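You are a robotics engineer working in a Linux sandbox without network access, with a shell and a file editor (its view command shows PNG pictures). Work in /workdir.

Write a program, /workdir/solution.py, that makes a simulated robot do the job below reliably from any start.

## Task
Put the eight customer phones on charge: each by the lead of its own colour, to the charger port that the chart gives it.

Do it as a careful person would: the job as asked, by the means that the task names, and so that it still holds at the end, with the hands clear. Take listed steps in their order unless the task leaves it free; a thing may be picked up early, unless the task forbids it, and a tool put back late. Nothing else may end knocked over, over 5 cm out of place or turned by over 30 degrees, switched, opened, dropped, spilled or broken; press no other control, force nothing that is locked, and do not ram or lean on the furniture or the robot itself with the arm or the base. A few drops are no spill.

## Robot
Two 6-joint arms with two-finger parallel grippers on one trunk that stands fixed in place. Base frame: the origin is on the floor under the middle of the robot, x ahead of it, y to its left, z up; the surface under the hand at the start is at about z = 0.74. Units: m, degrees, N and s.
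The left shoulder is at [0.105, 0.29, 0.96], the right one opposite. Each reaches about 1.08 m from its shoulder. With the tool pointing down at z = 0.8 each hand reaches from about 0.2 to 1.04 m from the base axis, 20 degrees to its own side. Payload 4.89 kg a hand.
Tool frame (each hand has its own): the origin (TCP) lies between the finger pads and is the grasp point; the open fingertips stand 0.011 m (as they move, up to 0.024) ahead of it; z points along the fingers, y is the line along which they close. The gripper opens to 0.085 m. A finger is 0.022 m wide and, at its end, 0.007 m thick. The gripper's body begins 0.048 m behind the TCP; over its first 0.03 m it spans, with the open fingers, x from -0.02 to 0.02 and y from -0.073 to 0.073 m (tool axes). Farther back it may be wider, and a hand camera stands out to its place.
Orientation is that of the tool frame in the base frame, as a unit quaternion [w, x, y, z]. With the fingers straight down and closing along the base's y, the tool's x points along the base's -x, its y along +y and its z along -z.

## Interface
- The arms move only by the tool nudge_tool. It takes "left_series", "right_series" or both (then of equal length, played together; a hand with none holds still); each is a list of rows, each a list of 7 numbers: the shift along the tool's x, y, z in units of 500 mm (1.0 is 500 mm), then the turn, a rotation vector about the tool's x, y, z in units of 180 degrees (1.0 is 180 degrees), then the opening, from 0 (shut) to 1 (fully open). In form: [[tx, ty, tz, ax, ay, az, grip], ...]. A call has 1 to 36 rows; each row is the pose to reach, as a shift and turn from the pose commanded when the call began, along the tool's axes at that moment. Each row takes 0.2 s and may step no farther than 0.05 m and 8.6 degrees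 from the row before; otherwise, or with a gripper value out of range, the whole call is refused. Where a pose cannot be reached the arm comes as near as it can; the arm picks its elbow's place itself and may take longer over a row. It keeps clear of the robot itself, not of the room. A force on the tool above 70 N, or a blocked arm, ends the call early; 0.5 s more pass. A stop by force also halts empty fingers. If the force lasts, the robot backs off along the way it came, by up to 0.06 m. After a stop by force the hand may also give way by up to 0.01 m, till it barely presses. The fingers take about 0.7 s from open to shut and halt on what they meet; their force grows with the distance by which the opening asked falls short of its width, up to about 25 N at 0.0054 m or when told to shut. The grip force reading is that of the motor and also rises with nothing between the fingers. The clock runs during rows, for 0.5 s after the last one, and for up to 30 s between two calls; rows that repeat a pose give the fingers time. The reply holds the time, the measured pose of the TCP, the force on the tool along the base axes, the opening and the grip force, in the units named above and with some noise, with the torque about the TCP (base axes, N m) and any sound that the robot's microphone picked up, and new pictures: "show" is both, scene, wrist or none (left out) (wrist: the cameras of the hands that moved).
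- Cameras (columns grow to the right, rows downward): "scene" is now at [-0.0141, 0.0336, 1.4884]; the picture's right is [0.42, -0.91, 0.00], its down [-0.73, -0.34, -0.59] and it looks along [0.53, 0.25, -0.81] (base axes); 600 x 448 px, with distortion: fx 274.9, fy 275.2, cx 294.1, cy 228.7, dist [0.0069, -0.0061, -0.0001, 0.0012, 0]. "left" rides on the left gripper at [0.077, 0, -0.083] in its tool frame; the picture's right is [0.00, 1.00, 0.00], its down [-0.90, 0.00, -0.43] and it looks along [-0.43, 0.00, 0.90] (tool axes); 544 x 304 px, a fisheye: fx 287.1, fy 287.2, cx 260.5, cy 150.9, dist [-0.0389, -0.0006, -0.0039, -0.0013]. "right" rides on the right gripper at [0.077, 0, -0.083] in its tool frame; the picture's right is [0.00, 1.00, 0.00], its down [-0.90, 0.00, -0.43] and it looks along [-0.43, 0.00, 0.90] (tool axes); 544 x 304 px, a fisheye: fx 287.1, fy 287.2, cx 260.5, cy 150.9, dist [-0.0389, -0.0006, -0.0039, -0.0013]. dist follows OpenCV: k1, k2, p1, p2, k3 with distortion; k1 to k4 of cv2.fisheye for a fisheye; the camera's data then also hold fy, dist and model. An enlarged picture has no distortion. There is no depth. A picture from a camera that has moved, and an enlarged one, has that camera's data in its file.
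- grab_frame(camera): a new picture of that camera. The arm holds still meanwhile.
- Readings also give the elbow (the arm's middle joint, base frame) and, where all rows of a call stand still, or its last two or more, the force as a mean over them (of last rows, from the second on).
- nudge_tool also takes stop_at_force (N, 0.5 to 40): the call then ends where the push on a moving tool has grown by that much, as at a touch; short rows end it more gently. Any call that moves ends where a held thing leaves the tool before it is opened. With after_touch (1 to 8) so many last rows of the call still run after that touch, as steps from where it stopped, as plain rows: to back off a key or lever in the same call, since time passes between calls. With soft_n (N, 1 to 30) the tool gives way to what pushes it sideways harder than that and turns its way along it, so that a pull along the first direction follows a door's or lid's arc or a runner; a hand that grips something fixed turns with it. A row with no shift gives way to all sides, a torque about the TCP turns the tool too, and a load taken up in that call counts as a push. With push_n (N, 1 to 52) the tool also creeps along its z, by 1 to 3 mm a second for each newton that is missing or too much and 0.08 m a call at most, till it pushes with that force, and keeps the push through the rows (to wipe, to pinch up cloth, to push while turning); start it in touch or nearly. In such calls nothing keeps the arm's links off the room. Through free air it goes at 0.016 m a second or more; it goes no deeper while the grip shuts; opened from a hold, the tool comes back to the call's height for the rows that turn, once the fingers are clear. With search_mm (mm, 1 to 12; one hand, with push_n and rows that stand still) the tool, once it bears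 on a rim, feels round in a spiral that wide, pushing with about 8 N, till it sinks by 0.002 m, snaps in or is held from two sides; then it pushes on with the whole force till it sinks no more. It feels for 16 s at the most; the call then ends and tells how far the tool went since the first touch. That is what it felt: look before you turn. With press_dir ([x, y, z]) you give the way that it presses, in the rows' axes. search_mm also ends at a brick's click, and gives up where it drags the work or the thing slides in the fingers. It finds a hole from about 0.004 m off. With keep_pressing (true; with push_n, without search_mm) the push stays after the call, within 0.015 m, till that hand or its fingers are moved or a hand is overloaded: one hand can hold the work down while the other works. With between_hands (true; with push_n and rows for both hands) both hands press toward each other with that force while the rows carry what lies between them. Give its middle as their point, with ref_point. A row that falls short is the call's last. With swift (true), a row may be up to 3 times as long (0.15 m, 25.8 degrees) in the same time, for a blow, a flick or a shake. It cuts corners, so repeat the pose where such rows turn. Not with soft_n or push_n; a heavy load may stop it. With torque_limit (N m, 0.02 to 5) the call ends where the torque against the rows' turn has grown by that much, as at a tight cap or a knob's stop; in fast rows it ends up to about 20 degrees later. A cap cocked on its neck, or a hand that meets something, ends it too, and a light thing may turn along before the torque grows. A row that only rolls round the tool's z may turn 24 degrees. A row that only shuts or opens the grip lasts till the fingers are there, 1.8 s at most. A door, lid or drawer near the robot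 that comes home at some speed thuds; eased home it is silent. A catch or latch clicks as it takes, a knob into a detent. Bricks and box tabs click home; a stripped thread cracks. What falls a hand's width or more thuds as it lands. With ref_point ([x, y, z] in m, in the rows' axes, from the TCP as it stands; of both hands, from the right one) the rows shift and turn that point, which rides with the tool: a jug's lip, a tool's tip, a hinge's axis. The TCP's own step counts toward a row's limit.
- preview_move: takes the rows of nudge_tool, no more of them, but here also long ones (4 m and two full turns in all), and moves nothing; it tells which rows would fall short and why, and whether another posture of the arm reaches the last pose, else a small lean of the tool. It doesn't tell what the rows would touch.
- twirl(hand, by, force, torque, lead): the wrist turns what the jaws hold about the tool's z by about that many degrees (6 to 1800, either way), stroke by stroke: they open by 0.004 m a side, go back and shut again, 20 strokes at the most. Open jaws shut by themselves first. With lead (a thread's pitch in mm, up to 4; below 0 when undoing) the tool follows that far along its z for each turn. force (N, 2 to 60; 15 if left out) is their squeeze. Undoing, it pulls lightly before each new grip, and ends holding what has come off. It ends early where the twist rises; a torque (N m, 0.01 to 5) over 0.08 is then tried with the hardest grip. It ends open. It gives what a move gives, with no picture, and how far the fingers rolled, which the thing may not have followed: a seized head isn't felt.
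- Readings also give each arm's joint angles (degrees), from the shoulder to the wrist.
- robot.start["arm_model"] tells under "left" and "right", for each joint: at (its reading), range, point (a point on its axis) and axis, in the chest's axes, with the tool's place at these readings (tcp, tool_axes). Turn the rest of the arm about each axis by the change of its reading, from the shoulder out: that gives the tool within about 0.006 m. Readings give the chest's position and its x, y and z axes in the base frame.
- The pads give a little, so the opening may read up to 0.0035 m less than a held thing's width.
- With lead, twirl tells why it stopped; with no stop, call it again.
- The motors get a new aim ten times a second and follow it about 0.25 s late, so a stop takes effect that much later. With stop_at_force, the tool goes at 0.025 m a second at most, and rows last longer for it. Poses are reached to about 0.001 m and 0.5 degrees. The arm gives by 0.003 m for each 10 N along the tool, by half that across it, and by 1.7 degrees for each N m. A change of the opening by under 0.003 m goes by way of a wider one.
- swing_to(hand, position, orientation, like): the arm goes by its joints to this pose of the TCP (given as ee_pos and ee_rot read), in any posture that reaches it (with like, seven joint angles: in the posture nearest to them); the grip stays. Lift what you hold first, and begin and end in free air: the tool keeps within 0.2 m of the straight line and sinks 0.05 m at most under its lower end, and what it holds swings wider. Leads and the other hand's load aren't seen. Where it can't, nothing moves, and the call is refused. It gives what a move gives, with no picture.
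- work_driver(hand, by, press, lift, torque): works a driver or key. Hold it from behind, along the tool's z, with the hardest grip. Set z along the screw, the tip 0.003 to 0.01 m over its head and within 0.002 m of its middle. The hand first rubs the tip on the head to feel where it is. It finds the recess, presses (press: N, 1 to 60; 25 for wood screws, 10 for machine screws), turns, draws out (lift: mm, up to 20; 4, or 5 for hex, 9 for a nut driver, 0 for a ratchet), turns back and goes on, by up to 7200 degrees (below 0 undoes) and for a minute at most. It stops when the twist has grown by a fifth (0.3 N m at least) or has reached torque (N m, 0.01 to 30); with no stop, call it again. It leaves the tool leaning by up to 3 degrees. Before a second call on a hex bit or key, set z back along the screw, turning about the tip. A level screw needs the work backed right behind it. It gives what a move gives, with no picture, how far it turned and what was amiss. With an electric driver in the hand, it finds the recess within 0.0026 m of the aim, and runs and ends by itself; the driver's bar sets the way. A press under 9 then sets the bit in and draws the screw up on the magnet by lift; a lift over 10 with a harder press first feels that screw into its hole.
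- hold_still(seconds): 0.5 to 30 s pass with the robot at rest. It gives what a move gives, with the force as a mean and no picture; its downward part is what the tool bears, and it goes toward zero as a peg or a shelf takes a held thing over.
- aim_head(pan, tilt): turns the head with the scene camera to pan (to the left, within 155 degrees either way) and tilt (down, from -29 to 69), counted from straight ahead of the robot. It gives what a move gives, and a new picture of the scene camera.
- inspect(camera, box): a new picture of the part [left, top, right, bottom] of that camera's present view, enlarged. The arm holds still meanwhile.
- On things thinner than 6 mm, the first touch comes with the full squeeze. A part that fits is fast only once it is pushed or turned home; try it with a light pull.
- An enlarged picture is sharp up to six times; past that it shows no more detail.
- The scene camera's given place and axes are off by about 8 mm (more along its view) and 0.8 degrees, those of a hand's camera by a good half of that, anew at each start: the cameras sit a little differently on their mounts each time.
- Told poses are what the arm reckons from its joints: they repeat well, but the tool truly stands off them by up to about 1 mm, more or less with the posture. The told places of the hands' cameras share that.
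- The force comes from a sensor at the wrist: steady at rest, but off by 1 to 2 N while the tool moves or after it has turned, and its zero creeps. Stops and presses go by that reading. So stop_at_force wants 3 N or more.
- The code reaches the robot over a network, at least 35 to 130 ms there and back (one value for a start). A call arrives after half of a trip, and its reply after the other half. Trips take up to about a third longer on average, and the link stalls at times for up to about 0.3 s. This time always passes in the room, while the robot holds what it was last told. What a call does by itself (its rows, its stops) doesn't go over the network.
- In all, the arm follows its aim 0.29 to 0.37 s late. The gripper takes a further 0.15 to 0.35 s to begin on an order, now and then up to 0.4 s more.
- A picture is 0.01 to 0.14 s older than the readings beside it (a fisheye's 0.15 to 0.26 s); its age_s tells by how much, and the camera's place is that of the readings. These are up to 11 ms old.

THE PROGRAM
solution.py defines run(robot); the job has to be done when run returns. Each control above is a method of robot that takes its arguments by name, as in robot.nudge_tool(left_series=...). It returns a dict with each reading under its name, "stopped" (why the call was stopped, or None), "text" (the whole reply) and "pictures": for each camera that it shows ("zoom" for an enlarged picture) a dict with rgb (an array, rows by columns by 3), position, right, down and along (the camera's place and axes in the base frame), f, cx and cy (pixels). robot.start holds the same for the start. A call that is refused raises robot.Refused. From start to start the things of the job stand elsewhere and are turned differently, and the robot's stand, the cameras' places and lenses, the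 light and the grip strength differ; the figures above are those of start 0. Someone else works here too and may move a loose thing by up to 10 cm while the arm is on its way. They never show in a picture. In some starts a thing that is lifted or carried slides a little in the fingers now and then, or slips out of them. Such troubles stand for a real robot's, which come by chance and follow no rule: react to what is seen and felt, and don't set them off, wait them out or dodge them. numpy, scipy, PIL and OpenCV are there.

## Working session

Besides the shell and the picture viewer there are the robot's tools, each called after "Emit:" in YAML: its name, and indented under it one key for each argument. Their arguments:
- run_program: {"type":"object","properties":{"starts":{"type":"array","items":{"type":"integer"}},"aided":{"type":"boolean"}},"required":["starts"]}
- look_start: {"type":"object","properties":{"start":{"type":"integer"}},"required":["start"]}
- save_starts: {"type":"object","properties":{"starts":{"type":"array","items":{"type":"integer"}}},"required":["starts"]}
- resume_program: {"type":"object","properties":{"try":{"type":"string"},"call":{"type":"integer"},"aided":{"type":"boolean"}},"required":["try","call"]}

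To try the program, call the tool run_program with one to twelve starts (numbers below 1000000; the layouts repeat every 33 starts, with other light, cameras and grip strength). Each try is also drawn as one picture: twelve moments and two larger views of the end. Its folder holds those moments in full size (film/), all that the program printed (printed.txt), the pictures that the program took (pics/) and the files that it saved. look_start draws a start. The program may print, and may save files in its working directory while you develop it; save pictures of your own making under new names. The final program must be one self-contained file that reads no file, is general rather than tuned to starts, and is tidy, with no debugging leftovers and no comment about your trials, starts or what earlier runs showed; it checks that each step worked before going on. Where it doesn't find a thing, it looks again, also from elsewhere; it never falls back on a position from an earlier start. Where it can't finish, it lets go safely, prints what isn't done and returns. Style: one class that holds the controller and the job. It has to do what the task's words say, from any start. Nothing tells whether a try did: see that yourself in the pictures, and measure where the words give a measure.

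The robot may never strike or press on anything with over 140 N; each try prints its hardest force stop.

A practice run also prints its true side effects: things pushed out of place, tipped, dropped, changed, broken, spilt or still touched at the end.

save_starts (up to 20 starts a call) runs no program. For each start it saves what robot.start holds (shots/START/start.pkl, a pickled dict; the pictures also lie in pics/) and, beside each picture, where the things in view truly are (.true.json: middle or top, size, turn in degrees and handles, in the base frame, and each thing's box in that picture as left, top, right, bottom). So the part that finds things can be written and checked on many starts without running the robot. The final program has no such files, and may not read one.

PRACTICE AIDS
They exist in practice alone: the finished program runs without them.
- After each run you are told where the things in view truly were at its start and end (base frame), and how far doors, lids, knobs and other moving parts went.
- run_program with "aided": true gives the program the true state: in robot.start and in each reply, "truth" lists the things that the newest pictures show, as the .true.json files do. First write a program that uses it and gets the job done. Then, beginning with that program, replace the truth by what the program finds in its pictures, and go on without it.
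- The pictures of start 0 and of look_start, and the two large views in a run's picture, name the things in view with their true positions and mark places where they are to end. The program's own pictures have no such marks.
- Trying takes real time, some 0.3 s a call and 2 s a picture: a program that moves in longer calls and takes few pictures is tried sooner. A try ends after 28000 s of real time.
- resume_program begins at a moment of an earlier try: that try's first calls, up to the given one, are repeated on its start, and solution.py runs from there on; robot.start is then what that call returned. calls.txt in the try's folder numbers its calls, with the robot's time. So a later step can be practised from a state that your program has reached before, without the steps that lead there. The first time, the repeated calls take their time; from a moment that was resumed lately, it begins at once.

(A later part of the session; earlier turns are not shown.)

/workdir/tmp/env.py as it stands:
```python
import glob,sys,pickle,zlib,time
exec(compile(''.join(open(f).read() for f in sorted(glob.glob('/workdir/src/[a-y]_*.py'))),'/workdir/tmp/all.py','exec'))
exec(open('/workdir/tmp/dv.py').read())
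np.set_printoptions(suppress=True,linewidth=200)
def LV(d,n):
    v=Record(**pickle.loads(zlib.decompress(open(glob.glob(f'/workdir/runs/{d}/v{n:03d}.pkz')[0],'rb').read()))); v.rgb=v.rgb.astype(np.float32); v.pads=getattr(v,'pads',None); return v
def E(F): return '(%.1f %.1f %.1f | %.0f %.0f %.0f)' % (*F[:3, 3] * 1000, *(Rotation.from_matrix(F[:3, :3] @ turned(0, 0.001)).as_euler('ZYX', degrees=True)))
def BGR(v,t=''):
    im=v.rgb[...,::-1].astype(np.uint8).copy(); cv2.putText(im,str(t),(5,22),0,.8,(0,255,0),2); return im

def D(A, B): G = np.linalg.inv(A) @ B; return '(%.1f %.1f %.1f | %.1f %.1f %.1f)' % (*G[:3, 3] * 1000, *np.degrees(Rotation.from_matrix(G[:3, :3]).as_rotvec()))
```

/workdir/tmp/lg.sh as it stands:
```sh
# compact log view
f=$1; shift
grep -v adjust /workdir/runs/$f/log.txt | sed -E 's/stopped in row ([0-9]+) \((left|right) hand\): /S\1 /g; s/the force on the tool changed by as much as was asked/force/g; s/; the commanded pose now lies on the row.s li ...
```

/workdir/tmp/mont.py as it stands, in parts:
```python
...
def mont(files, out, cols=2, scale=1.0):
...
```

View /workdir/runs/010_start1/film.png

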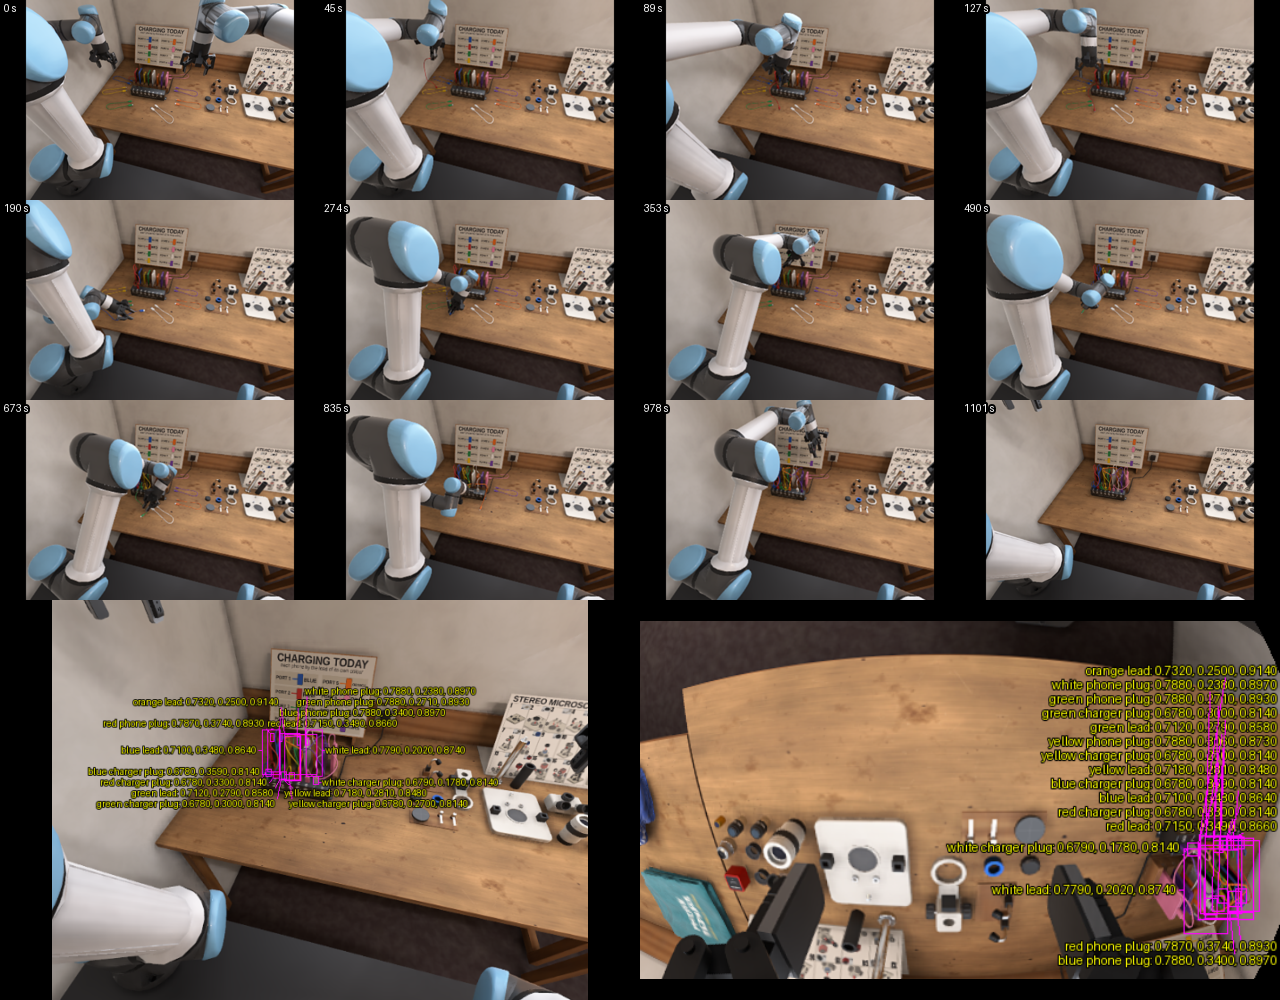

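```bash
cd /workdir; ls runs/010_start1 | grep -v pkz; ls runs/010_start1/film; sh tmp/lg.sh 010_start1 | grep -v ' mv ' | grep -v spotted | cut -c1-140
```

```text
calls.txt
film
film.png
log.txt
marks.pkl
pics
printed.txt
solution.py
00_0s.png
01_45s.png
02_89s.png
03_127s.png
04_190s.png
05_274s.png
06_353s.png
07_490s.png
08_673s.png
09_835s.png
10_978s.png
11_1101s.png
[3 8 14] colours blue red green yellow orange pink white purple 0.18
[4 8 16] colours red blue yellow green white orange purple pink 0.12
[14 20 40] calibrated left (678.7 254.6 739.7 | 0.0 0.0 0.5) (3.9 4.6 3.5 | -0.2 0.2 -0.2)
[16 23 45] survey [-0.19 0. 0. ] 8
[16 23 45] ===== red
[18 25 49] survey [-0.09 0.21 0. ] 9
[20 28 54] survey [0.19 0.21 0. ] 10
[20 28 54] line up red charger (214.4 48.8 5.0 | -62 0 0)
[24 34 64] measured [11, 12] (212.7 48.2 4.0 | -60 0 2) 0.94
[24 34 64] GRIP charger left direct 0 slope 101 side -1 width 17 open 31 crowd -0.01 short 0.6 skew 2 cost 8.4
[27 38 70] lay out
[32 55 111] line up red charger (-248.5 -197.4 4.5 | -96 0 0)
[36 64 125] measured [13, 14] (-248.0 -197.2 4.3 | -93 8 -1) 0.94
[36 64 126] GRIP charger left direct 1 slope 42 side 1 width 17 open 31 crowd -0.01 short 0.0 skew -1 cost 0.3
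[39 69 132] landing 190
[41 76 151] hold v15 (0.9 0.0 -0.2 | -0.0 -1.5 0.8) 0.95 0.95 n1
[44 83 167] PUSH True calls 3 (0.3 0.0 -0.1 | 0.1 1.1 -0.0)
[48 89 178] survey [-0.19 0.04 0. ] 16
[48 89 178] line up red phone (-145.7 22.8 5.0 | -153 0 -0)
[52 94 187] measured [17, 18] (-146.4 22.1 4.9 | -153 0 42) 0.96
[52 94 187] GRIP phone left direct 0 slope 80 side 1 width 13 open 27 crowd -0.01 short 3.0 skew 35 cost 10.4
[55 99 193] lay out
[61 108 216] survey [-0.22 0.08 0. ] 19
[61 108 216] line up red phone (-190.6 83.1 5.0 | -169 0 0)
[65 113 223] measured [20, 21] (-191.2 82.0 5.4 | -171 4 40) 0.94
[65 113 223] GRIP phone left direct 1 slope 42 side 1 width 13 open 27 crowd -0.01 short 1.5 skew 33 cost 2.4
[69 118 230] hold v22 (-0.7 -0.0 -0.1 | 17.6 -0.4 -0.1) 0.69 0.79 n25
[69 118 230] lay out
[75 128 249] survey [-0.22 0.05 0. ] 23
[75 128 249] line up red phone (-169.3 52.4 5.0 | -158 0 0)
[79 132 257] measured [24, 25] (-169.5 51.4 5.2 | -158 2 41) 0.92
[79 132 257] GRIP phone left direct 1 slope 42 side 1 width 13 open 27 crowd -0.01 short 2.1 skew 34 cost 3.0
[83 136 263] hold v26 (0.8 -0.1 -0.2 | 2.7 -0.1 -0.7) 0.77 0.79 n25
[85 142 276] hold v27 (0.4 -0.2 0.3 | 5.7 -1.5 0.1) 0.93 0.93 n1
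[87 146 282] PUSH True calls 2 (-2.3 -0.6 -0.0 | -0.3 0.3 -0.0)
[89 149 284] DONE red
[90 149 285] scene v28
[90 149 285] ===== blue
[90 149 285] line up blue charger (96.4 183.5 5.0 | -103 0 0)
[95 164 297] measured [29, 30] (95.2 183.7 3.9 | -102 0 -1) 0.93
[95 164 297] GRIP charger left direct 0 slope 90 side -1 width 17 open 31 crowd -0.01 short 0.6 skew -1 cost 8.9
[98 168 301] lay out
[103 183 321] line up blue charger (-149.6 -8.1 4.5 | -70 0 0)
[107 191 328] measured [31, 32] (-149.4 -7.9 3.7 | -68 7 0) 0.97
[107 191 328] GRIP charger left direct 1 slope 42 side 1 width 17 open 31 crowd -0.01 short 0.0 skew 0 cost 0.5
[110 196 331] landing 190
[112 204 344] hold v33 (-0.0 0.2 0.1 | -0.9 -1.7 0.6) 0.97 0.97 n1
[115 211 356] PUSH True calls 3 (0.4 -0.1 -0.1 | 0.2 1.3 -0.2)
[119 218 364] survey [-0.19 0.07 0. ] 34
[119 218 364] line up blue phone (-152.1 42.9 5.0 | -159 0 0)
[123 223 370] measured [35, 36] (-152.6 42.6 4.8 | -157 0 42) 0.94
[123 223 370] GRIP phone left direct 0 slope 80 side 1 width 13 open 27 crowd -0.01 short 3.1 skew 35 cost 10.5
[126 228 374] lay out
[132 237 386] survey [-0.22 0.08 0. ] 37
[132 237 386] line up blue phone (-209.3 82.1 5.0 | -166 0 0)
[136 242 392] measured [38, 39] (-209.1 81.5 5.8 | -166 2 32) 0.93
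[136 242 392] GRIP phone left direct 1 slope 50 side 1 width 13 open 27 crowd -0.01 short 1.3 skew 25 cost 3.3
[140 247 398] hold v40 (-0.6 -0.4 0.1 | 21.9 -1.3 -0.8) 0.74 0.81 n25
[140 247 398] lay out
[146 257 410] survey [-0.21 0.03 0. ] 41
[146 257 410] line up blue phone (-141.4 21.9 5.0 | -139 0 -0)
[150 262 415] measured [42, 43] (-140.8 20.1 4.5 | -140 0 41) 0.84
[152 266 419] measured [42, 43, 44] (-140.9 20.3 4.6 | -140 0 42) 0.88
[152 266 419] GRIP phone left direct 0 slope 80 side 1 width 13 open 27 crowd -0.01 short 3.3 skew 35 cost 10.6
[155 271 422] lay out
[161 280 434] survey [-0.22 0.06 0. ] 45
[161 280 434] line up blue phone (-208.0 68.1 5.0 | -159 0 0)
[165 285 439] measured [46, 47] (-208.1 67.5 5.3 | -160 3 29) 0.96
[165 285 439] GRIP phone left direct 1 slope 50 side 1 width 13 open 27 crowd -0.01 short 1.2 skew 22 cost 2.9
[169 290 444] hold v48 (0.5 -0.4 -1.6 | 0.1 1.2 0.3) 0.78 0.83 n25
[171 295 452] hold v49 (0.4 0.3 -0.2 | -0.9 -0.2 -0.9) 0.95 0.95 n1
[175 318 506] PUSH False calls 4 (-5.3 1.1 -0.3 | 4.0 0.1 -0.1)
[177 320 515] hold v50 (-0.8 -0.1 -0.4 | 26.4 1.3 -0.1) 0.76 0.93 n5
[177 320 515] TROUBLE RuntimeError: it has shifted in the fingers
[177 320 515] lay out
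[184 332 543] survey [-0.2 0.02 0. ] 51
[184 332 543] line up blue phone (-132.0 44.2 5.0 | -174 0 0)
[188 336 552] measured [52, 53] (-130.6 43.5 5.4 | 175 46 179) 0.91
[188 336 552] GRIP phone left direct 1 slope 42 side 1 width 13 open 27 crowd -0.01 short 0.0 skew 179 cost 0.5
[193 346 570] hold v54 (0.6 -0.2 0.4 | 1.4 -0.6 0.0) 0.96 0.96 n1
[195 350 582] PUSH True calls 2 (-0.5 -0.7 -0.4 | -0.1 -0.6 -0.3)
[197 353 587] DONE blue
[198 353 588] scene v55
[198 353 588] ===== yellow
[198 353 589] line up yellow charger (12.2 188.3 5.0 | -63 0 0)
[202 360 600] measured [56, 57] (10.0 189.2 5.0 | -66 -0 -0) 0.84
[202 360 600] GRIP charger left direct 0 slope 90 side 1 width 17 open 31 crowd -0.01 short 0.0 skew -0 cost 9.2
[205 364 606] lay out
[210 380 645] line up yellow charger (-227.1 -14.2 4.5 | -90 0 0)
[214 384 654] measured [58, 59] (-226.0 -15.3 4.5 | -87 8 -1) 0.96
[214 384 654] GRIP charger left direct 1 slope 42 side 1 width 17 open 31 crowd -0.01 short 0.0 skew -1 cost 0.3
[217 389 661] landing 190
[219 397 684] hold v60 (0.5 0.1 -0.3 | -0.2 -1.8 0.5) 0.92 0.92 n1
[222 403 701] PUSH True calls 3 (-0.1 -0.0 0.8 | 0.0 1.1 0.3)
[226 409 711] survey [-0.19 -0.02 0. ] 61
[226 409 711] line up yellow phone (-176.5 -28.9 5.0 | -150 0 0)
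[230 415 720] measured [62, 63] (-176.8 -31.1 5.5 | -152 0 -29) 0.94
[230 415 720] GRIP phone left direct 1 slope 42 side 1 width 11 open 25 crowd -0.01 short 0.0 skew -29 cost 1.8
[235 426 743] hold v64 (-0.0 0.0 0.1 | 0.0 -0.1 -0.4) 0.82 0.82 n25
[237 431 758] PUSH True calls 2 (-1.1 -0.9 0.3 | 0.0 0.2 0.3)
[239 434 764] DONE yellow
[240 434 765] scene v65
[240 434 765] ===== green
[240 434 766] line up green charger (-119.0 90.1 5.0 | -68 0 0)
[244 442 775] measured [66, 67] (-119.4 89.5 3.0 | -66 1 -4) 0.83
[244 442 775] GRIP charger left direct 1 slope 58 side 1 width 17 open 31 crowd -0.01 short 1.6 skew -4 cost 2.7
[247 447 783] landing 170
[250 456 810] hold v68 (0.3 -0.2 1.1 | 1.7 -3.1 -0.2) 0.94 0.94 n1
[253 463 836] PUSH True calls 3 (0.1 0.1 0.2 | 0.2 1.8 0.0)
[257 469 849] survey [-0.19 0.08 0. ] 69
[257 469 849] line up green phone (-215.4 82.4 5.0 | 177 0 0)
[261 474 857] measured [70, 71] (-215.5 82.3 5.5 | 177 0 41) 0.89
[263 478 864] measured [70, 71, 72] (-215.4 82.2 5.7 | 178 0 42) 0.87
[263 478 865] GRIP phone left direct 0 slope 80 side 1 width 13 open 27 crowd -0.01 short 2.2 skew 35 cost 9.5
[266 483 872] lay out
[272 492 894] survey [-0.2 0.13 0. ] 73
[272 492 895] line up green phone (-201.5 133.3 5.0 | 172 0 0)
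[276 499 904] measured [74, 75] (-202.1 133.3 5.8 | 171 0 41) 0.85
[278 504 911] measured [74, 75, 76] (-201.9 133.4 5.7 | 171 0 41) 0.81
[278 504 911] GRIP phone left direct 0 slope 80 side 1 width 13 open 27 crowd -0.01 short 2.2 skew 34 cost 9.5
[281 508 918] lay out
[287 518 941] survey [-0.22 0.09 0. ] 77
[287 518 941] line up green phone (-214.2 88.8 5.0 | 179 0 0)
[291 524 950] measured [78, 79] (-215.1 88.7 4.7 | 179 0 41) 0.94
[293 529 957] measured [78, 79, 80] (-214.9 88.5 5.2 | 179 0 42) 0.91
[293 529 957] GRIP phone left direct 0 slope 80 side 1 width 13 open 27 crowd -0.01 short 2.7 skew 35 cost 10.0
[296 534 963] lay out
[302 543 984] survey [-0.2 0.14 0. ] 81
[302 543 984] line up green phone (-199.9 139.9 5.0 | 170 0 0)
[306 548 993] measured [82, 83] (-200.7 139.6 5.3 | 168 1 42) 0.88
[308 552 1000] measured [82, 83, 84] (-200.6 139.5 5.5 | 169 0 42) 0.86
[308 552 1000] GRIP phone left direct 0 slope 80 side 1 width 13 open 27 crowd -0.01 short 2.4 skew 35 cost 9.7
[311 557 1007] lay out
[317 566 1031] survey [-0.22 0.09 0. ] 85
[317 566 1031] line up green phone (-213.8 82.0 5.0 | -178 0 0)
[321 572 1040] measured [86, 87] (-214.3 82.7 5.2 | -178 0 42) 0.88
[323 576 1048] measured [86, 87, 88] (-214.1 82.7 5.5 | -178 0 42) 0.88
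[323 576 1048] GRIP phone left direct 0 slope 80 side 1 width 13 open 27 crowd -0.01 short 2.5 skew 35 cost 9.8
[326 581 1056] lay out
[332 590 1079] survey [-0.21 0.12 0. ] 89
[332 590 1080] line up green phone (-205.3 121.9 5.0 | 173 0 0)
[336 595 1089] measured [90, 91] (-206.3 121.1 5.3 | 174 1 38) 0.91
[336 595 1089] GRIP phone left direct 1 slope 35 side 1 width 13 open 27 crowd -0.01 short 2.5 skew 31 cost 6.3
[340 600 1104] hold v92 (-0.8 -0.2 0.1 | 19.9 -0.3 -0.1) 0.69 0.76 n25
[340 600 1104] lay out
[346 611 1135] survey [-0.22 0.06 0. ] 93
[346 611 1135] line up green phone (-200.1 55.6 5.0 | -164 0 0)
[350 618 1145] measured [94, 95] (-200.8 55.3 5.2 | -164 1 42) 0.92
[352 622 1152] measured [94, 95, 96] (-200.7 55.1 5.7 | -164 1 42) 0.87
[352 622 1152] GRIP phone left direct 0 slope 80 side 1 width 13 open 27 crowd -0.01 short 2.1 skew 35 cost 9.4
[355 627 1160] lay out
[361 636 1182] survey [-0.21 0.11 0. ] 97
[361 636 1182] line up green phone (-207.9 115.3 5.0 | 175 0 0)
[365 644 1191] measured [98, 99] (-208.4 115.2 5.9 | 175 0 35) 0.88
[365 644 1191] GRIP phone left direct 1 slope 35 side 1 width 13 open 27 crowd -0.01 short 1.7 skew 28 cost 5.5
[369 648 1209] hold v100 (0.0 -0.0 -0.0 | 0.0 0.0 -0.0) 0.69 0.72 n25
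[371 655 1228] hold v101 (-0.4 -0.1 -0.3 | 15.9 0.3 -0.6) 0.68 0.83 n25
[371 655 1228] TROUBLE RuntimeError: it has shifted in the fingers
[371 655 1228] lay out
[378 669 1260] survey [-0.21 -0.01 0. ] 102
[378 669 1260] line up green phone (-199.3 -5.4 5.0 | 144 0 0)
[382 673 1269] measured [103, 104] (-199.8 -6.5 4.8 | 144 0 -42) 0.86
[382 673 1269] GRIP phone left direct 1 slope 42 side 1 width 13 open 27 crowd -0.01 short 3.2 skew -35 cost 4.2
[386 678 1278] hold v105 (0.5 0.1 0.3 | -16.2 -1.3 0.0) 0.79 0.84 n25
[388 683 1293] hold v106 (-0.0 0.0 -0.0 | 4.9 0.3 -0.4) 0.84 0.84 n25
[390 688 1306] PUSH True calls 2 (-0.2 0.3 0.4 | 0.0 0.5 0.4)
[392 691 1311] DONE green
[393 691 1312] scene v107
[393 691 1312] ===== white
[393 691 1313] line up white charger (-115.2 -54.2 5.0 | 56 0 0)
[397 696 1322] measured [108, 109] (-116.3 -55.1 4.3 | 59 0 0) 0.93
[397 696 1322] GRIP charger left direct 1 slope 42 side -1 width 17 open 31 crowd -0.01 short 0.0 skew 0 cost 0.2
[400 701 1328] landing 190
[403 713 1365] hold v110 (-0.5 -0.1 -0.4 | -0.9 0.3 0.3) 0.96 0.96 n1
[405 718 1376] PUSH True calls 2 (-2.0 0.1 0.3 | -0.1 0.0 -0.1)
[409 723 1386] survey [-0.19 -0.11 0. ] 111
[409 723 1386] line up white phone (-201.6 -62.0 5.0 | -160 0 0)
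[413 728 1396] measured [112, 113] (-201.3 -61.4 5.4 | -161 1 29) 0.86
[415 736 1407] measured [112, 113, 114] (-200.7 -61.4 5.7 | -161 1 30) 0.85
[415 736 1407] GRIP phone left direct 1 slope 35 side 1 width 13 open 27 crowd -0.01 short 1.6 skew 23 cost 4.6
[419 741 1417] hold v115 (-0.8 -0.1 0.9 | -0.0 2.6 -1.8) 0.80 0.85 n25
[421 747 1439] hold v116 (0.7 0.3 -1.9 | 1.8 -1.1 0.7) 0.72 0.80 n25
[425 770 1519] PUSH False calls 4 (-5.9 -1.2 1.4 | -2.0 0.1 0.2)
[427 771 1526] hold v117 (-0.4 -0.5 0.5 | 22.2 -0.2 0.2) 0.45 0.76 n25
[427 771 1526] TROUBLE RuntimeError: it has shifted in the fingers
[427 771 1526] lay out
[434 785 1557] survey [-0.2 -0.17 0. ] 118
[434 785 1557] line up white phone (-55.6 -103.8 5.0 | -37 0 0)
[438 790 1567] measured [119, 120] (-55.4 -106.0 5.0 | -39 -0 -42) 0.86
[438 790 1567] GRIP phone left direct 1 slope 42 side -1 width 13 open 27 crowd -0.01 short 3.1 skew -35 cost 4.0
[442 795 1577] hold v121 (0.8 0.0 1.6 | -5.3 -6.5 -0.3) 0.55 0.76 n25
[444 801 1596] hold v122 (1.5 0.0 -1.0 | -1.7 5.2 1.2) 0.73 0.91 n6
[447 808 1616] PUSH True calls 3 (1.5 0.3 0.9 | -0.1 0.6 1.3)
[449 811 1622] DONE white
[450 811 1623] scene v123
[450 811 1623] ===== orange
[450 811 1623] line up orange charger (-42.2 -216.9 5.0 | 94 0 0)
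[454 820 1638] measured [124, 125] (-39.6 -216.5 4.0 | 89 0 -3) 0.94
[454 820 1638] GRIP charger left direct 1 slope 42 side 1 width 17 open 31 crowd -0.01 short 0.6 skew -3 cost 1.1
[457 825 1646] landing 190
[460 835 1674] hold v126 (0.2 -0.2 0.1 | 1.2 -1.8 -0.4) 0.97 0.97 n1
[463 842 1703] PUSH True calls 3 (0.5 0.1 -0.3 | -0.1 0.9 0.1)
[467 848 1717] survey [-0.19 -0.05 0. ] 127
[467 848 1717] line up orange phone (-113.0 -116.3 5.0 | 174 0 0)
[471 852 1725] measured [128, 129] (-112.9 -116.8 4.1 | 174 14 46) 0.86
[471 852 1725] GRIP phone left direct 1 slope 50 side 1 width 11 open 25 crowd -0.01 short 0.0 skew 46 cost 1.0
[476 864 1750] hold v130 (0.9 0.3 -0.2 | -0.6 -0.8 0.5) 0.84 0.85 n25
[478 869 1766] PUSH True calls 2 (-0.6 -0.0 0.3 | -0.1 0.4 0.2)
[480 871 1771] DONE orange
[481 871 1772] scene v131
[481 871 1772] ===== purple
[483 874 1777] survey [-0.08 -0.24 0. ] 132
[483 874 1777] line up purple charger (93.2 -185.8 5.0 | 81 0 -0)
[487 880 1787] measured [133, 134] (94.4 -187.2 4.4 | 84 0 0) 0.88
[487 880 1788] GRIP charger left direct 1 slope 42 side -1 width 17 open 31 crowd -0.01 short 0.0 skew 0 cost 0.1
[490 884 1794] landing 190
[493 899 1839] hold v135 (-0.8 -0.0 -0.5 | -1.6 -0.1 0.3) 0.97 0.97 n1
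[496 906 1862] PUSH True calls 3 (-0.9 0.1 0.5 | -0.3 1.6 0.1)
[500 912 1873] survey [-0.19 -0.14 0. ] 136
[500 912 1873] line up purple phone (-166.7 -119.3 5.0 | -152 0 0)
[504 923 1893] measured [137, 138] (-166.6 -118.9 5.5 | -151 9 32) 0.93
[506 927 1903] measured [137, 138, 139] (-166.6 -118.9 5.6 | -151 9 32) 0.92
[506 927 1903] GRIP phone left direct 0 slope 80 side 1 width 13 open 27 crowd -0.01 short 0.0 skew 25 cost 7.3
[509 932 1911] lay out
[515 941 1942] survey [-0.22 -0.06 0. ] 140
[515 941 1942] line up purple phone (-178.5 -55.0 5.0 | -169 0 0)
[519 945 1949] measured [141, 142] (-179.7 -56.2 4.7 | -170 5 20) 0.93
[519 945 1949] GRIP phone left direct 1 slope 35 side 1 width 13 open 27 crowd -0.01 short 0.9 skew 13 cost 3.8
[523 950 1967] hold v143 (0.3 -0.7 -0.5 | -1.9 3.5 -2.6) 0.78 0.83 n25
[525 956 1992] hold v144 (0.7 0.8 0.0 | 2.6 -1.4 1.8) 0.88 0.88 n1
[529 967 2024] PUSH True calls 4 (0.5 -1.5 -1.5 | 0.4 2.2 -0.2)
[531 970 2029] DONE purple
[532 970 2031] scene v145
[532 970 2031] ===== pink
[534 974 2036] survey [-0.19 0. 0. ] 146
[536 978 2041] survey [ 0.19 -0.23 0. ] 147
[536 978 2041] line up pink charger (236.2 -116.7 5.0 | 105 0 0)
[540 982 2050] measured [148, 149] (236.8 -117.0 4.2 | 107 1 -1) 0.92
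[540 982 2050] GRIP charger left direct 0 slope 90 side -1 width 17 open 31 crowd -0.01 short 0.3 skew -1 cost 7.6
[543 987 2058] lay out
[548 1004 2102] line up pink charger (-92.8 -154.6 4.5 | 145 0 0)
[552 1012 2117] measured [150, 151] (-91.3 -153.7 4.5 | 135 11 -1) 0.94
[552 1012 2117] GRIP charger left direct 1 slope 42 side 1 width 17 open 31 crowd -0.01 short 0.0 skew -1 cost 0.7
[555 1017 2124] landing 190
[557 1025 2153] hold v152 (0.3 -0.1 0.6 | 1.5 -2.3 -0.2) 0.92 0.92 n1
[560 1032 2173] PUSH True calls 3 (-0.0 0.3 0.3 | -0.3 1.4 0.3)
[564 1039 2187] survey [-0.19 -0.08 0. ] 153
[564 1039 2187] line up pink phone (-215.0 -91.9 5.0 | -178 0 0)
[568 1045 2194] measured [154, 155] (-216.0 -91.2 5.8 | -177 0 -43) 0.95
[572 1049 2202] measured [155, 156, 157] (-216.1 -91.0 5.2 | -177 0 -43) 0.91
[572 1049 2202] GRIP phone left direct 1 slope 65 side 1 width 13 open 27 crowd -0.01 short 2.7 skew -36 cost 4.6
[576 1054 2210] hold v158 (-0.7 0.5 0.5 | -14.9 -1.6 1.1) 0.68 0.83 n25
[578 1059 2225] hold v159 (0.8 -0.0 -0.0 | 7.0 0.0 -0.4) 0.93 0.93 n1
[582 1081 2300] PUSH True calls 4 (-0.3 1.0 -3.1 | 0.5 3.3 3.2)
[584 1084 2307] DONE pink
[585 1084 2309] scene v160
[587 1088 2314] final scene v161
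[588 1088 2315] final scene v162
[589 1088 2316] final scene v163
[590 1088 2317] final scene v164
[591 1088 2318] final scene v165
[593 1092 2324] final hand v166
[595 1093 2327] final hand v167
[597 1095 2330] final hand v168
[599 1096 2333] final hand v169
[600 1101 2339] END seated 16 pics 169 real 2339 lay:reph lay:reph lay:blph lay:blph lay:blph MISS:blph lay:blph lay:grph lay:grph lay:grph 
```

```bash
cd /workdir; cat tmp/dv.py; cat > tmp/t1.py <<'EOF'
exec(open('tmp/env.py').read())
d=sys.argv[1]; ns=[int(a) for a in sys.argv[4:]]
mont([BGR(LV(d,n),n) for n in ns],'tmp/a.png',int(sys.argv[2]),float(sys.argv[3]))
EOF
python tmp/t1.py 010_start1 3 0.7 161 162 163 164 165 166 167 168 169; python -c "
import cv2; print(cv2.imread('/workdir/tmp/a.png').shape)"
```

```text
import pickle,sys,time,glob
sys.path.insert(0,'/workdir/tmp'); from mont import mont
def V(p,x=np.zeros(6)): return Record(rgb=p['rgb'].astype(np.float32),f=p['f'],centre=np.array([p['cx'],p['cy']]),frame=pose(p['position'],np.array([p['right'],p['down'],p['along']]).T)@twist(x))
PAL=np.array([(0,0,0)]+[c.rgb for c in COLOURS.values()],np.uint8)
def draw(v,shape,F,size=330):
    im=v.rgb[...,::-1].astype(np.uint8).copy(); P,_=plug_outline(v,shape,F); px=project(v,out_of(F,P)); c=project(v,out_of(F,[-0.011,0,0])); h=max(np.abs(px-c).max()*1.15,30); k=size/2/h
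    im=cv2.warpAffine(im,np.array([[k,0,size/2-k*c[0]],[0,k,size/2-k*c[1]]]),(size,size),flags=cv2.INTER_CUBIC)
    for q in np.vstack([px,project(v,out_of(F,plug_parts(shape)[3][28::3]))]):
        u,w=np.round((q-c)*k+size/2).astype(int)
        if 0<=u<size and 0<=w<size: im[w,u]=(255,0,0) if im[w,u,0]<150 else (0,0,255)
    return im
(1143, 1260, 3)
```

View /workdir/tmp/a.png

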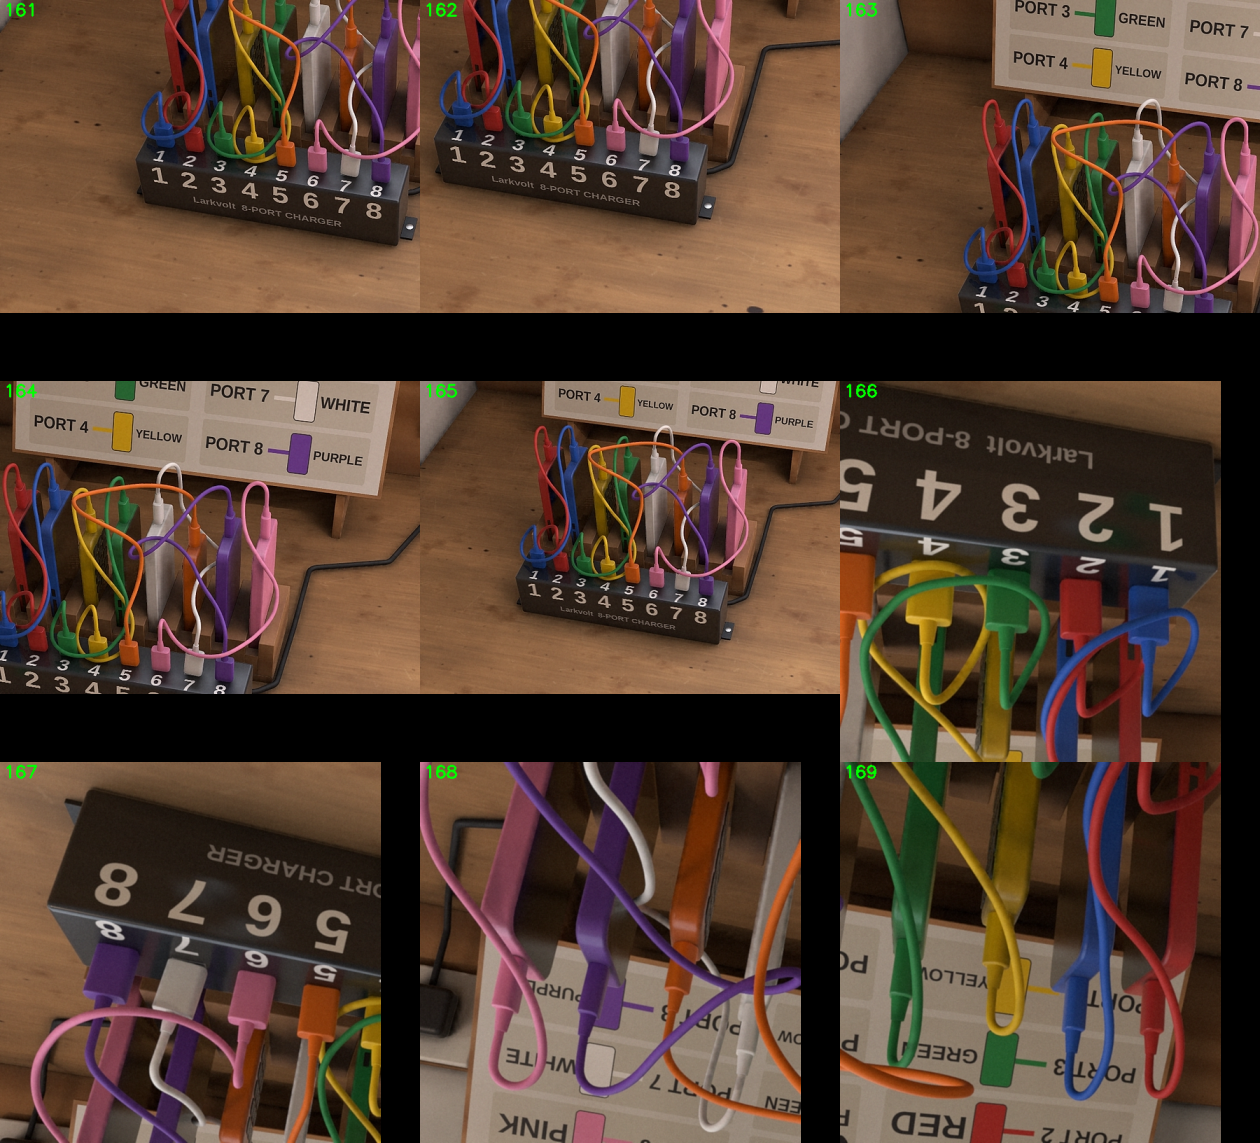

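```bash
cd /workdir; cat > tmp/lg2.sh <<'EOF'
sh /workdir/tmp/lg.sh $1 | grep -v -e ' mv ' -e spotted -e 'line up' -e 'scene v' -e colours -e 'final' -e 'lay out' -e DONE | sed -E 's/^\[([0-9]+) [0-9]+ [0-9]+\]/\1/; s/ width [0-9]+ open/ o/; s/ crowd -0.01//; s/(charger|phone) left //; s/direct /d/; s/slope /s/; s/side /x/; s/RuntimeError: //; s/measured \[([0-9]+, )*([0-9]+)\]/m\2/; s/([0-9]{2,})\.[0-9]/\1/g' | awk '/GRIP|landing|PUSH|survey/{sub(/^[0-9]+ /,""); printf " ; %s",$0; next}{printf "\n%s",$0}' | cut -c1-260
EOF
sh tmp/lg2.sh 010_start5
```

```text
14 calibrated left (528 304 739 | 0.0 0.0 0.5) (2.8 -1.3 -6.0 | -0.0 0.2 -0.7) ; survey [-0.19 0. 0. ] 8
16 ===== red ; survey [-0.09 0.21 0. ] 9 ; survey [0.19 0.21 0. ] 10
24 m12 (223 203 4.8 | -75 -0 1) 0.89 ; GRIP d0 s90 x1 o 31 short 0.0 skew 1 cost 7.3
36 m14 (-137 -93 3.8 | -78 5 1) 0.91
38 m15 (-137 -93 3.8 | -79 7 -0) 0.81 ; GRIP d1 s35 x1 o 31 short 0.0 skew -0 cost 0.5 ; landing 190
43 hold v16 (-0.3 0.5 1.5 | -3.0 -10 2.5) 0.95 0.95 n1 ; PUSH True calls 3 (-1.3 0.3 0.0 | 0.4 1.0 0.2) ; survey [-0.19 0.04 0. ] 17
54 m19 (-236 19 5.7 | -169 3 85) 0.86 ; GRIP d1 s35 x1 o 23 short 0.2 skew 85 cost 4.1
59 hold v20 (1.3 0.3 0.0 | 14 1.3 -0.6) 0.71 0.82 n25 ; PUSH False calls 4 (-4.6 -2.7 -3.1 | -0.3 -1.2 0.1)
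65 hold v21 (-0.1 0.4 0.4 | -2.5 -0.4 0.8) 0.83 0.83 n25 ; PUSH True calls 5 (0.8 2.3 -1.2 | -1.0 -0.2 -0.5)
73 ===== blue
77 m24 (117 217 2.5 | -99 0 -6) 0.87 ; GRIP d0 s90 x1 o 31 short 2.5 skew -6 cost 11
89 m26 (-217 -108 4.4 | -119 8 1) 0.90 ; GRIP d1 s35 x1 o 31 short 0.0 skew 1 cost 0.7 ; landing 190
94 hold v27 (-0.8 -0.3 -0.2 | -1.3 -0.3 0.2) 0.86 0.86 n1 ; PUSH True calls 3 (0.1 -0.3 -0.3 | 0.0 0.7 -0.1) ; survey [-0.19 0.07 0. ] 28
105 m30 (-191 41 4.3 | 176 23 9) 0.88
107 m31 (-190 40 4.6 | 176 23 9) 0.90 ; GRIP d1 s42 x1 o 27 short 0.0 skew 2 cost 0.4
112 hold v32 (0.1 -0.4 -0.1 | -0.1 -0.7 0.7) 0.92 0.92 n1 ; PUSH True calls 3 (-0.2 0.5 0.6 | -0.0 0.3 0.3)
118 ===== yellow
122 m35 (40 174 5.6 | -92 0 -1) 0.71 ; GRIP d0 s80 x1 o 31 crowd 0.03 short 0.0 skew -1 cost 10
134 m37 (-145 -109 3.9 | -105 6 3) 0.90 ; GRIP d1 s42 x1 o 31 short 0.0 skew 3 cost 0.3 ; landing 190
139 hold v38 (-0.0 -0.1 0.1 | -2.8 -0.9 0.3) 0.98 0.98 n1 ; PUSH True calls 2 (-0.9 0.0 0.4 | -0.0 0.0 0.2) ; survey [-0.19 -0.02 0. ] 39
149 m41 (-211 -78 4.6 | -170 18 -80) 0.97 ; GRIP d1 s42 x1 o 24 short 0.0 skew -80 cost 0.4
154 hold v42 (-0.2 -0.3 -0.2 | -0.3 -0.3 -1.4) 0.90 0.90 n1 ; PUSH True calls 3 (-2.1 -0.6 1.0 | -0.1 0.1 0.5)
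160 ===== green
164 m45 (-125 160 3.6 | -66 0 0) 0.89 ; GRIP d0 s80 x1 o 31 short 0.8 skew 0 cost 8.2
175 m47 (-185 -11 2.9 | -80 12 2) 0.92
177 m48 (-184 -11 3.8 | -80 13 0) 0.82 ; GRIP d0 s80 x1 o 31 short 0.0 skew 0 cost 7.4
188 m50 (-95 25 3.6 | -61 14 -0) 0.91 ; GRIP d1 s35 x1 o 31 short 0.0 skew -0 cost 0.9 ; landing 190
193 hold v51 (-0.9 -0.1 0.2 | -1.6 -1.8 0.3) 0.97 0.97 n1 ; PUSH False calls 6 (-2.4 -0.1 0.0 | -0.6 1.8 -2.7)
201 hold v52 (0.4 -0.1 -0.0 | -0.3 -1.0 -0.2) 0.93 0.93 n1 ; PUSH True calls 3 (0.5 -0.1 -0.1 | -0.1 0.9 -0.0) ; survey [-0.19 0.01 0. ] 53
212 m55 (-106 -13 4.5 | -136 35 25) 0.91 ; GRIP d1 s42 x1 o 27 short 0.0 skew 18 cost 0.6
216 hold v56 (0.3 -0.1 0.2 | -1.9 -0.1 0.2) 0.88 0.88 n1
218 hold v57 (0.2 -0.2 0.4 | -0.1 -1.2 0.3) 0.94 0.94 n1 ; PUSH True calls 4 (-0.4 -1.0 -1.0 | 0.0 0.9 0.8)
225 ===== white
229 m60 (-88 -128 3.3 | 102 -0 -1) 0.78 ; GRIP d1 s42 x1 o 31 short 1.4 skew -1 cost 1.5 ; landing 190
234 hold v61 (0.4 -0.2 0.6 | 1.8 0.0 0.2) 0.95 0.95 n1 ; PUSH True calls 4 (0.2 -0.1 -0.4 | -0.2 2.4 -0.2) ; survey [-0.19 -0.11 0. ] 62
246 m64 (-113 -131 5.9 | -177 9 85) 0.89 ; GRIP d1 s58 x1 o 22 short 0.0 skew 85 cost 6.5
251 hold v65 (1.8 -0.4 0.1 | 4.5 0.6 -0.4) 0.58 0.87 n25 ; PUSH True calls 2 (-0.3 0.3 -0.2 | -0.2 0.2 -0.4)
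256 ===== orange ; survey [-0.19 0. 0. ] 67 ; survey [-0.08 -0.24 0. ] 68
264 m70 (51 -215 3.4 | 101 0 -175) 0.92 ; GRIP d0 s80 x1 o 24 short 1.6 skew -175 cost 8.9 ; survey [-0.1 -0.27 0. ] 71
278 m73 (-91 -59 4.0 | 113 13 3) 0.86 ; GRIP d0 s80 x1 o 24 short 0.0 skew 3 cost 7.3 ; survey [-0.06 -0.2 0. ] 74
291 m76 (-140 -2.9 4.9 | 112 18 28) 0.93 ; GRIP d0 s80 x1 o 25 short 0.0 skew 28 cost 7.5 ; survey [-0.09 -0.12 0. ] 77
304 m79 (-171 75 4.6 | 148 13 -7) 0.93 ; GRIP d0 s80 x1 o 24 short 0.0 skew -7 cost 7.5 ; survey [-0.11 -0.1 0. ] 80
318 m82 (-216 84 3.0 | 144 11 83) 0.56 ; GRIP d1 s50 x1 o 24 short 1.7 skew 83 cost 6.9 ; landing 190
321 TROUBLE no free way for the arm ; survey [-0.2 0.07 0. ] 83
329 m85 (-216 85 5.2 | 146 10 2) 0.91 ; GRIP d0 s72 x1 o 24 short 0.0 skew 2 cost 7.7 ; survey [-0.14 -0.1 0. ] 86
343 m88 (-213 90 3.9 | 129 17 -5) 0.94 ; GRIP d0 s65 x1 o 24 short 0.0 skew -5 cost 8.0 ; survey [-0.14 -0.12 0. ] 89
357 m91 (-160 87 4.9 | 125 17 2) 0.95 ; GRIP d0 s80 x1 o 24 short 0.0 skew 2 cost 7.6 ; survey [-0.12 -0.07 0. ] 92
370 m94 (-136 -152 4.2 | -125 0 -1) 0.94
372 m95 (-137 -152 4.1 | -125 0 -0) 0.94 ; GRIP d1 s58 x1 o 31 short 0.5 skew -0 cost 2.2 ; landing 190
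377 hold v96 (0.4 0.3 0.1 | 0.0 -1.0 1.3) 0.91 0.91 n1 ; PUSH True calls 2 (-1.1 -0.2 0.4 | 0.2 0.2 0.3) ; survey [-0.19 -0.05 0. ] 97
387 m99 (-217 -19 7.0 | -169 -6 49) 0.95 ; GRIP d1 s58 x1 o 25 short 0.6 skew 49 cost 2.7
392 hold v100 (1.4 -0.4 0.4 | -2.8 -0.6 0.3) 0.87 0.87 n1 ; PUSH True calls 5 (0.7 -7.2 -5.9 | 1.0 1.3 -2.2)
400 ===== purple ; survey [ 0.14 -0.22 0. ] 102 ; GRIP None
406 m104 (204 -92 2.3 | 112 -1 27) 0.74 ; GRIP d0 s80 x-1 o 27 short 5.5 skew 20 cost 12 ; survey [ 0.02 -0.26 0. ] 105
420 m107 (-49 -388 4.0 | -79 1 -1) 0.92 ; GRIP d1 s42 x1 o 31 short 0.4 skew -1 cost 0.6 ; landing 190
426 hold v108 (-0.5 -0.2 0.4 | 0.3 -1.4 -0.0) 0.76 0.96 n6 ; PUSH True calls 4 (0.5 0.3 0.1 | -0.6 2.8 -0.1) ; survey [-0.19 -0.14 0. ] 109
438 m111 (-137 -131 8.1 | -156 -8 49) 0.93
442 m113 (-137 -131 7.9 | -156 -8 49) 0.88 ; GRIP d0 s101 x1 o 26 short 1.2 skew 56 cost 9.0 ; survey [-0.22 -0.06 0. ] 114
455 m116 (-197 -59 9.4 | -167 -11 60) 0.88
457 m117 (-197 -59 9.6 | -167 -11 60) 0.89 ; GRIP d0 s101 x1 o 25 short 0.0 skew 67 cost 7.8 ; survey [-0.21 -0.03 0. ] 118
470 m120 (-190 -33 9.3 | -180 -10 65) 0.88
472 m121 (-190 -33 10 | -180 -10 66) 0.81 ; GRIP d0 s101 x1 o 24 short 0.0 skew 73 cost 7.8 ; survey [-0.2 -0.02 0. ] 122
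485 m124 (-185 -25 8.3 | 177 -10 67) 0.91 ; GRIP d0 s101 x1 o 24 short 0.9 skew 74 cost 8.9 ; survey [-0.21 -0.04 0. ] 125
498 m127 (-197 -50 8.7 | -176 -12 66) 0.91
500 m128 (-196 -50 9.6 | -176 -12 68) 0.85 ; GRIP d0 s101 x1 o 24 short 0.1 skew 75 cost 7.9 ; survey [-0.2 -0.01 0. ] 129
513 m131 (-184 -19 10 | 172 -12 74) 0.95 ; GRIP d0 s101 x1 o 23 crowd 0.01 short 0.0 skew 81 cost 8.2 ; survey [-0.2 -0.01 0. ] 132
526 m134 (-185 -22 11 | 172 -15 76) 0.87 ; GRIP d0 s101 x1 o 23 crowd 0.00 short 0.0 skew 83 cost 8.1 ; survey [-0.2 -0.02 0. ] 135
539 m137 (-184 -21 10 | 174 -10 70) 0.89 ; GRIP d0 s101 x1 o 23 crowd 0.01 short 0.0 skew 77 cost 8.4 ; survey [-0.2 -0.02 0. ] 138
552 m140 (-190 -24 11 | 169 -15 80) 0.88
554 m141 (-190 -24 12 | 169 -14 80) 0.83 ; GRIP d0 s101 x1 o 22 short 0.0 skew 87 cost 7.8 ; survey [-0.2 -0.01 0. ] 142
567 m144 (-182 -15 10 | 169 -13 75) 0.65 ; GRIP d0 s101 x1 o 23 short 0.0 skew 82 cost 8.0
574 FAILED purple
575 ===== pink
579 m147 (176 -256 4.1 | 119 0 -1) 0.97 ; GRIP d1 s58 x1 o 31 short 0.3 skew -1 cost 1.5 ; landing 190
585 hold v148 (0.2 -0.2 -0.1 | -2.2 -0.9 0.2) 0.92 0.92 n1 ; PUSH True calls 3 (1.5 0.0 -0.1 | -0.1 1.6 0.1) ; survey [-0.19 -0.08 0. ] 149
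596 m151 (-100 -143 4.4 | -178 20 136) 0.92 ; GRIP d1 s42 x1 o 27 short 0.0 skew 143 cost 1.0
600 hold v152 (-1.2 -0.6 1.5 | -5.6 0.6 -0.7) 0.77 0.85 n25
602 hold v153 (0.1 -0.1 -0.4 | -2.1 0.7 0.6) 0.93 0.93 n1 ; PUSH True calls 4 (-0.9 0.7 1.0 | 0.2 -1.7 -1.0)
622 END seated 15 pics 162 real 2311 MISS:reph MISS:grch lay:orph lay:orph lay:orph lay:orph lay:orph lay:orph lay:orph lay:puph lay:puph lay:puph lay:puph lay:puph lay:puph lay:puph lay:puph lay:puph lay:puph lay:puph
```

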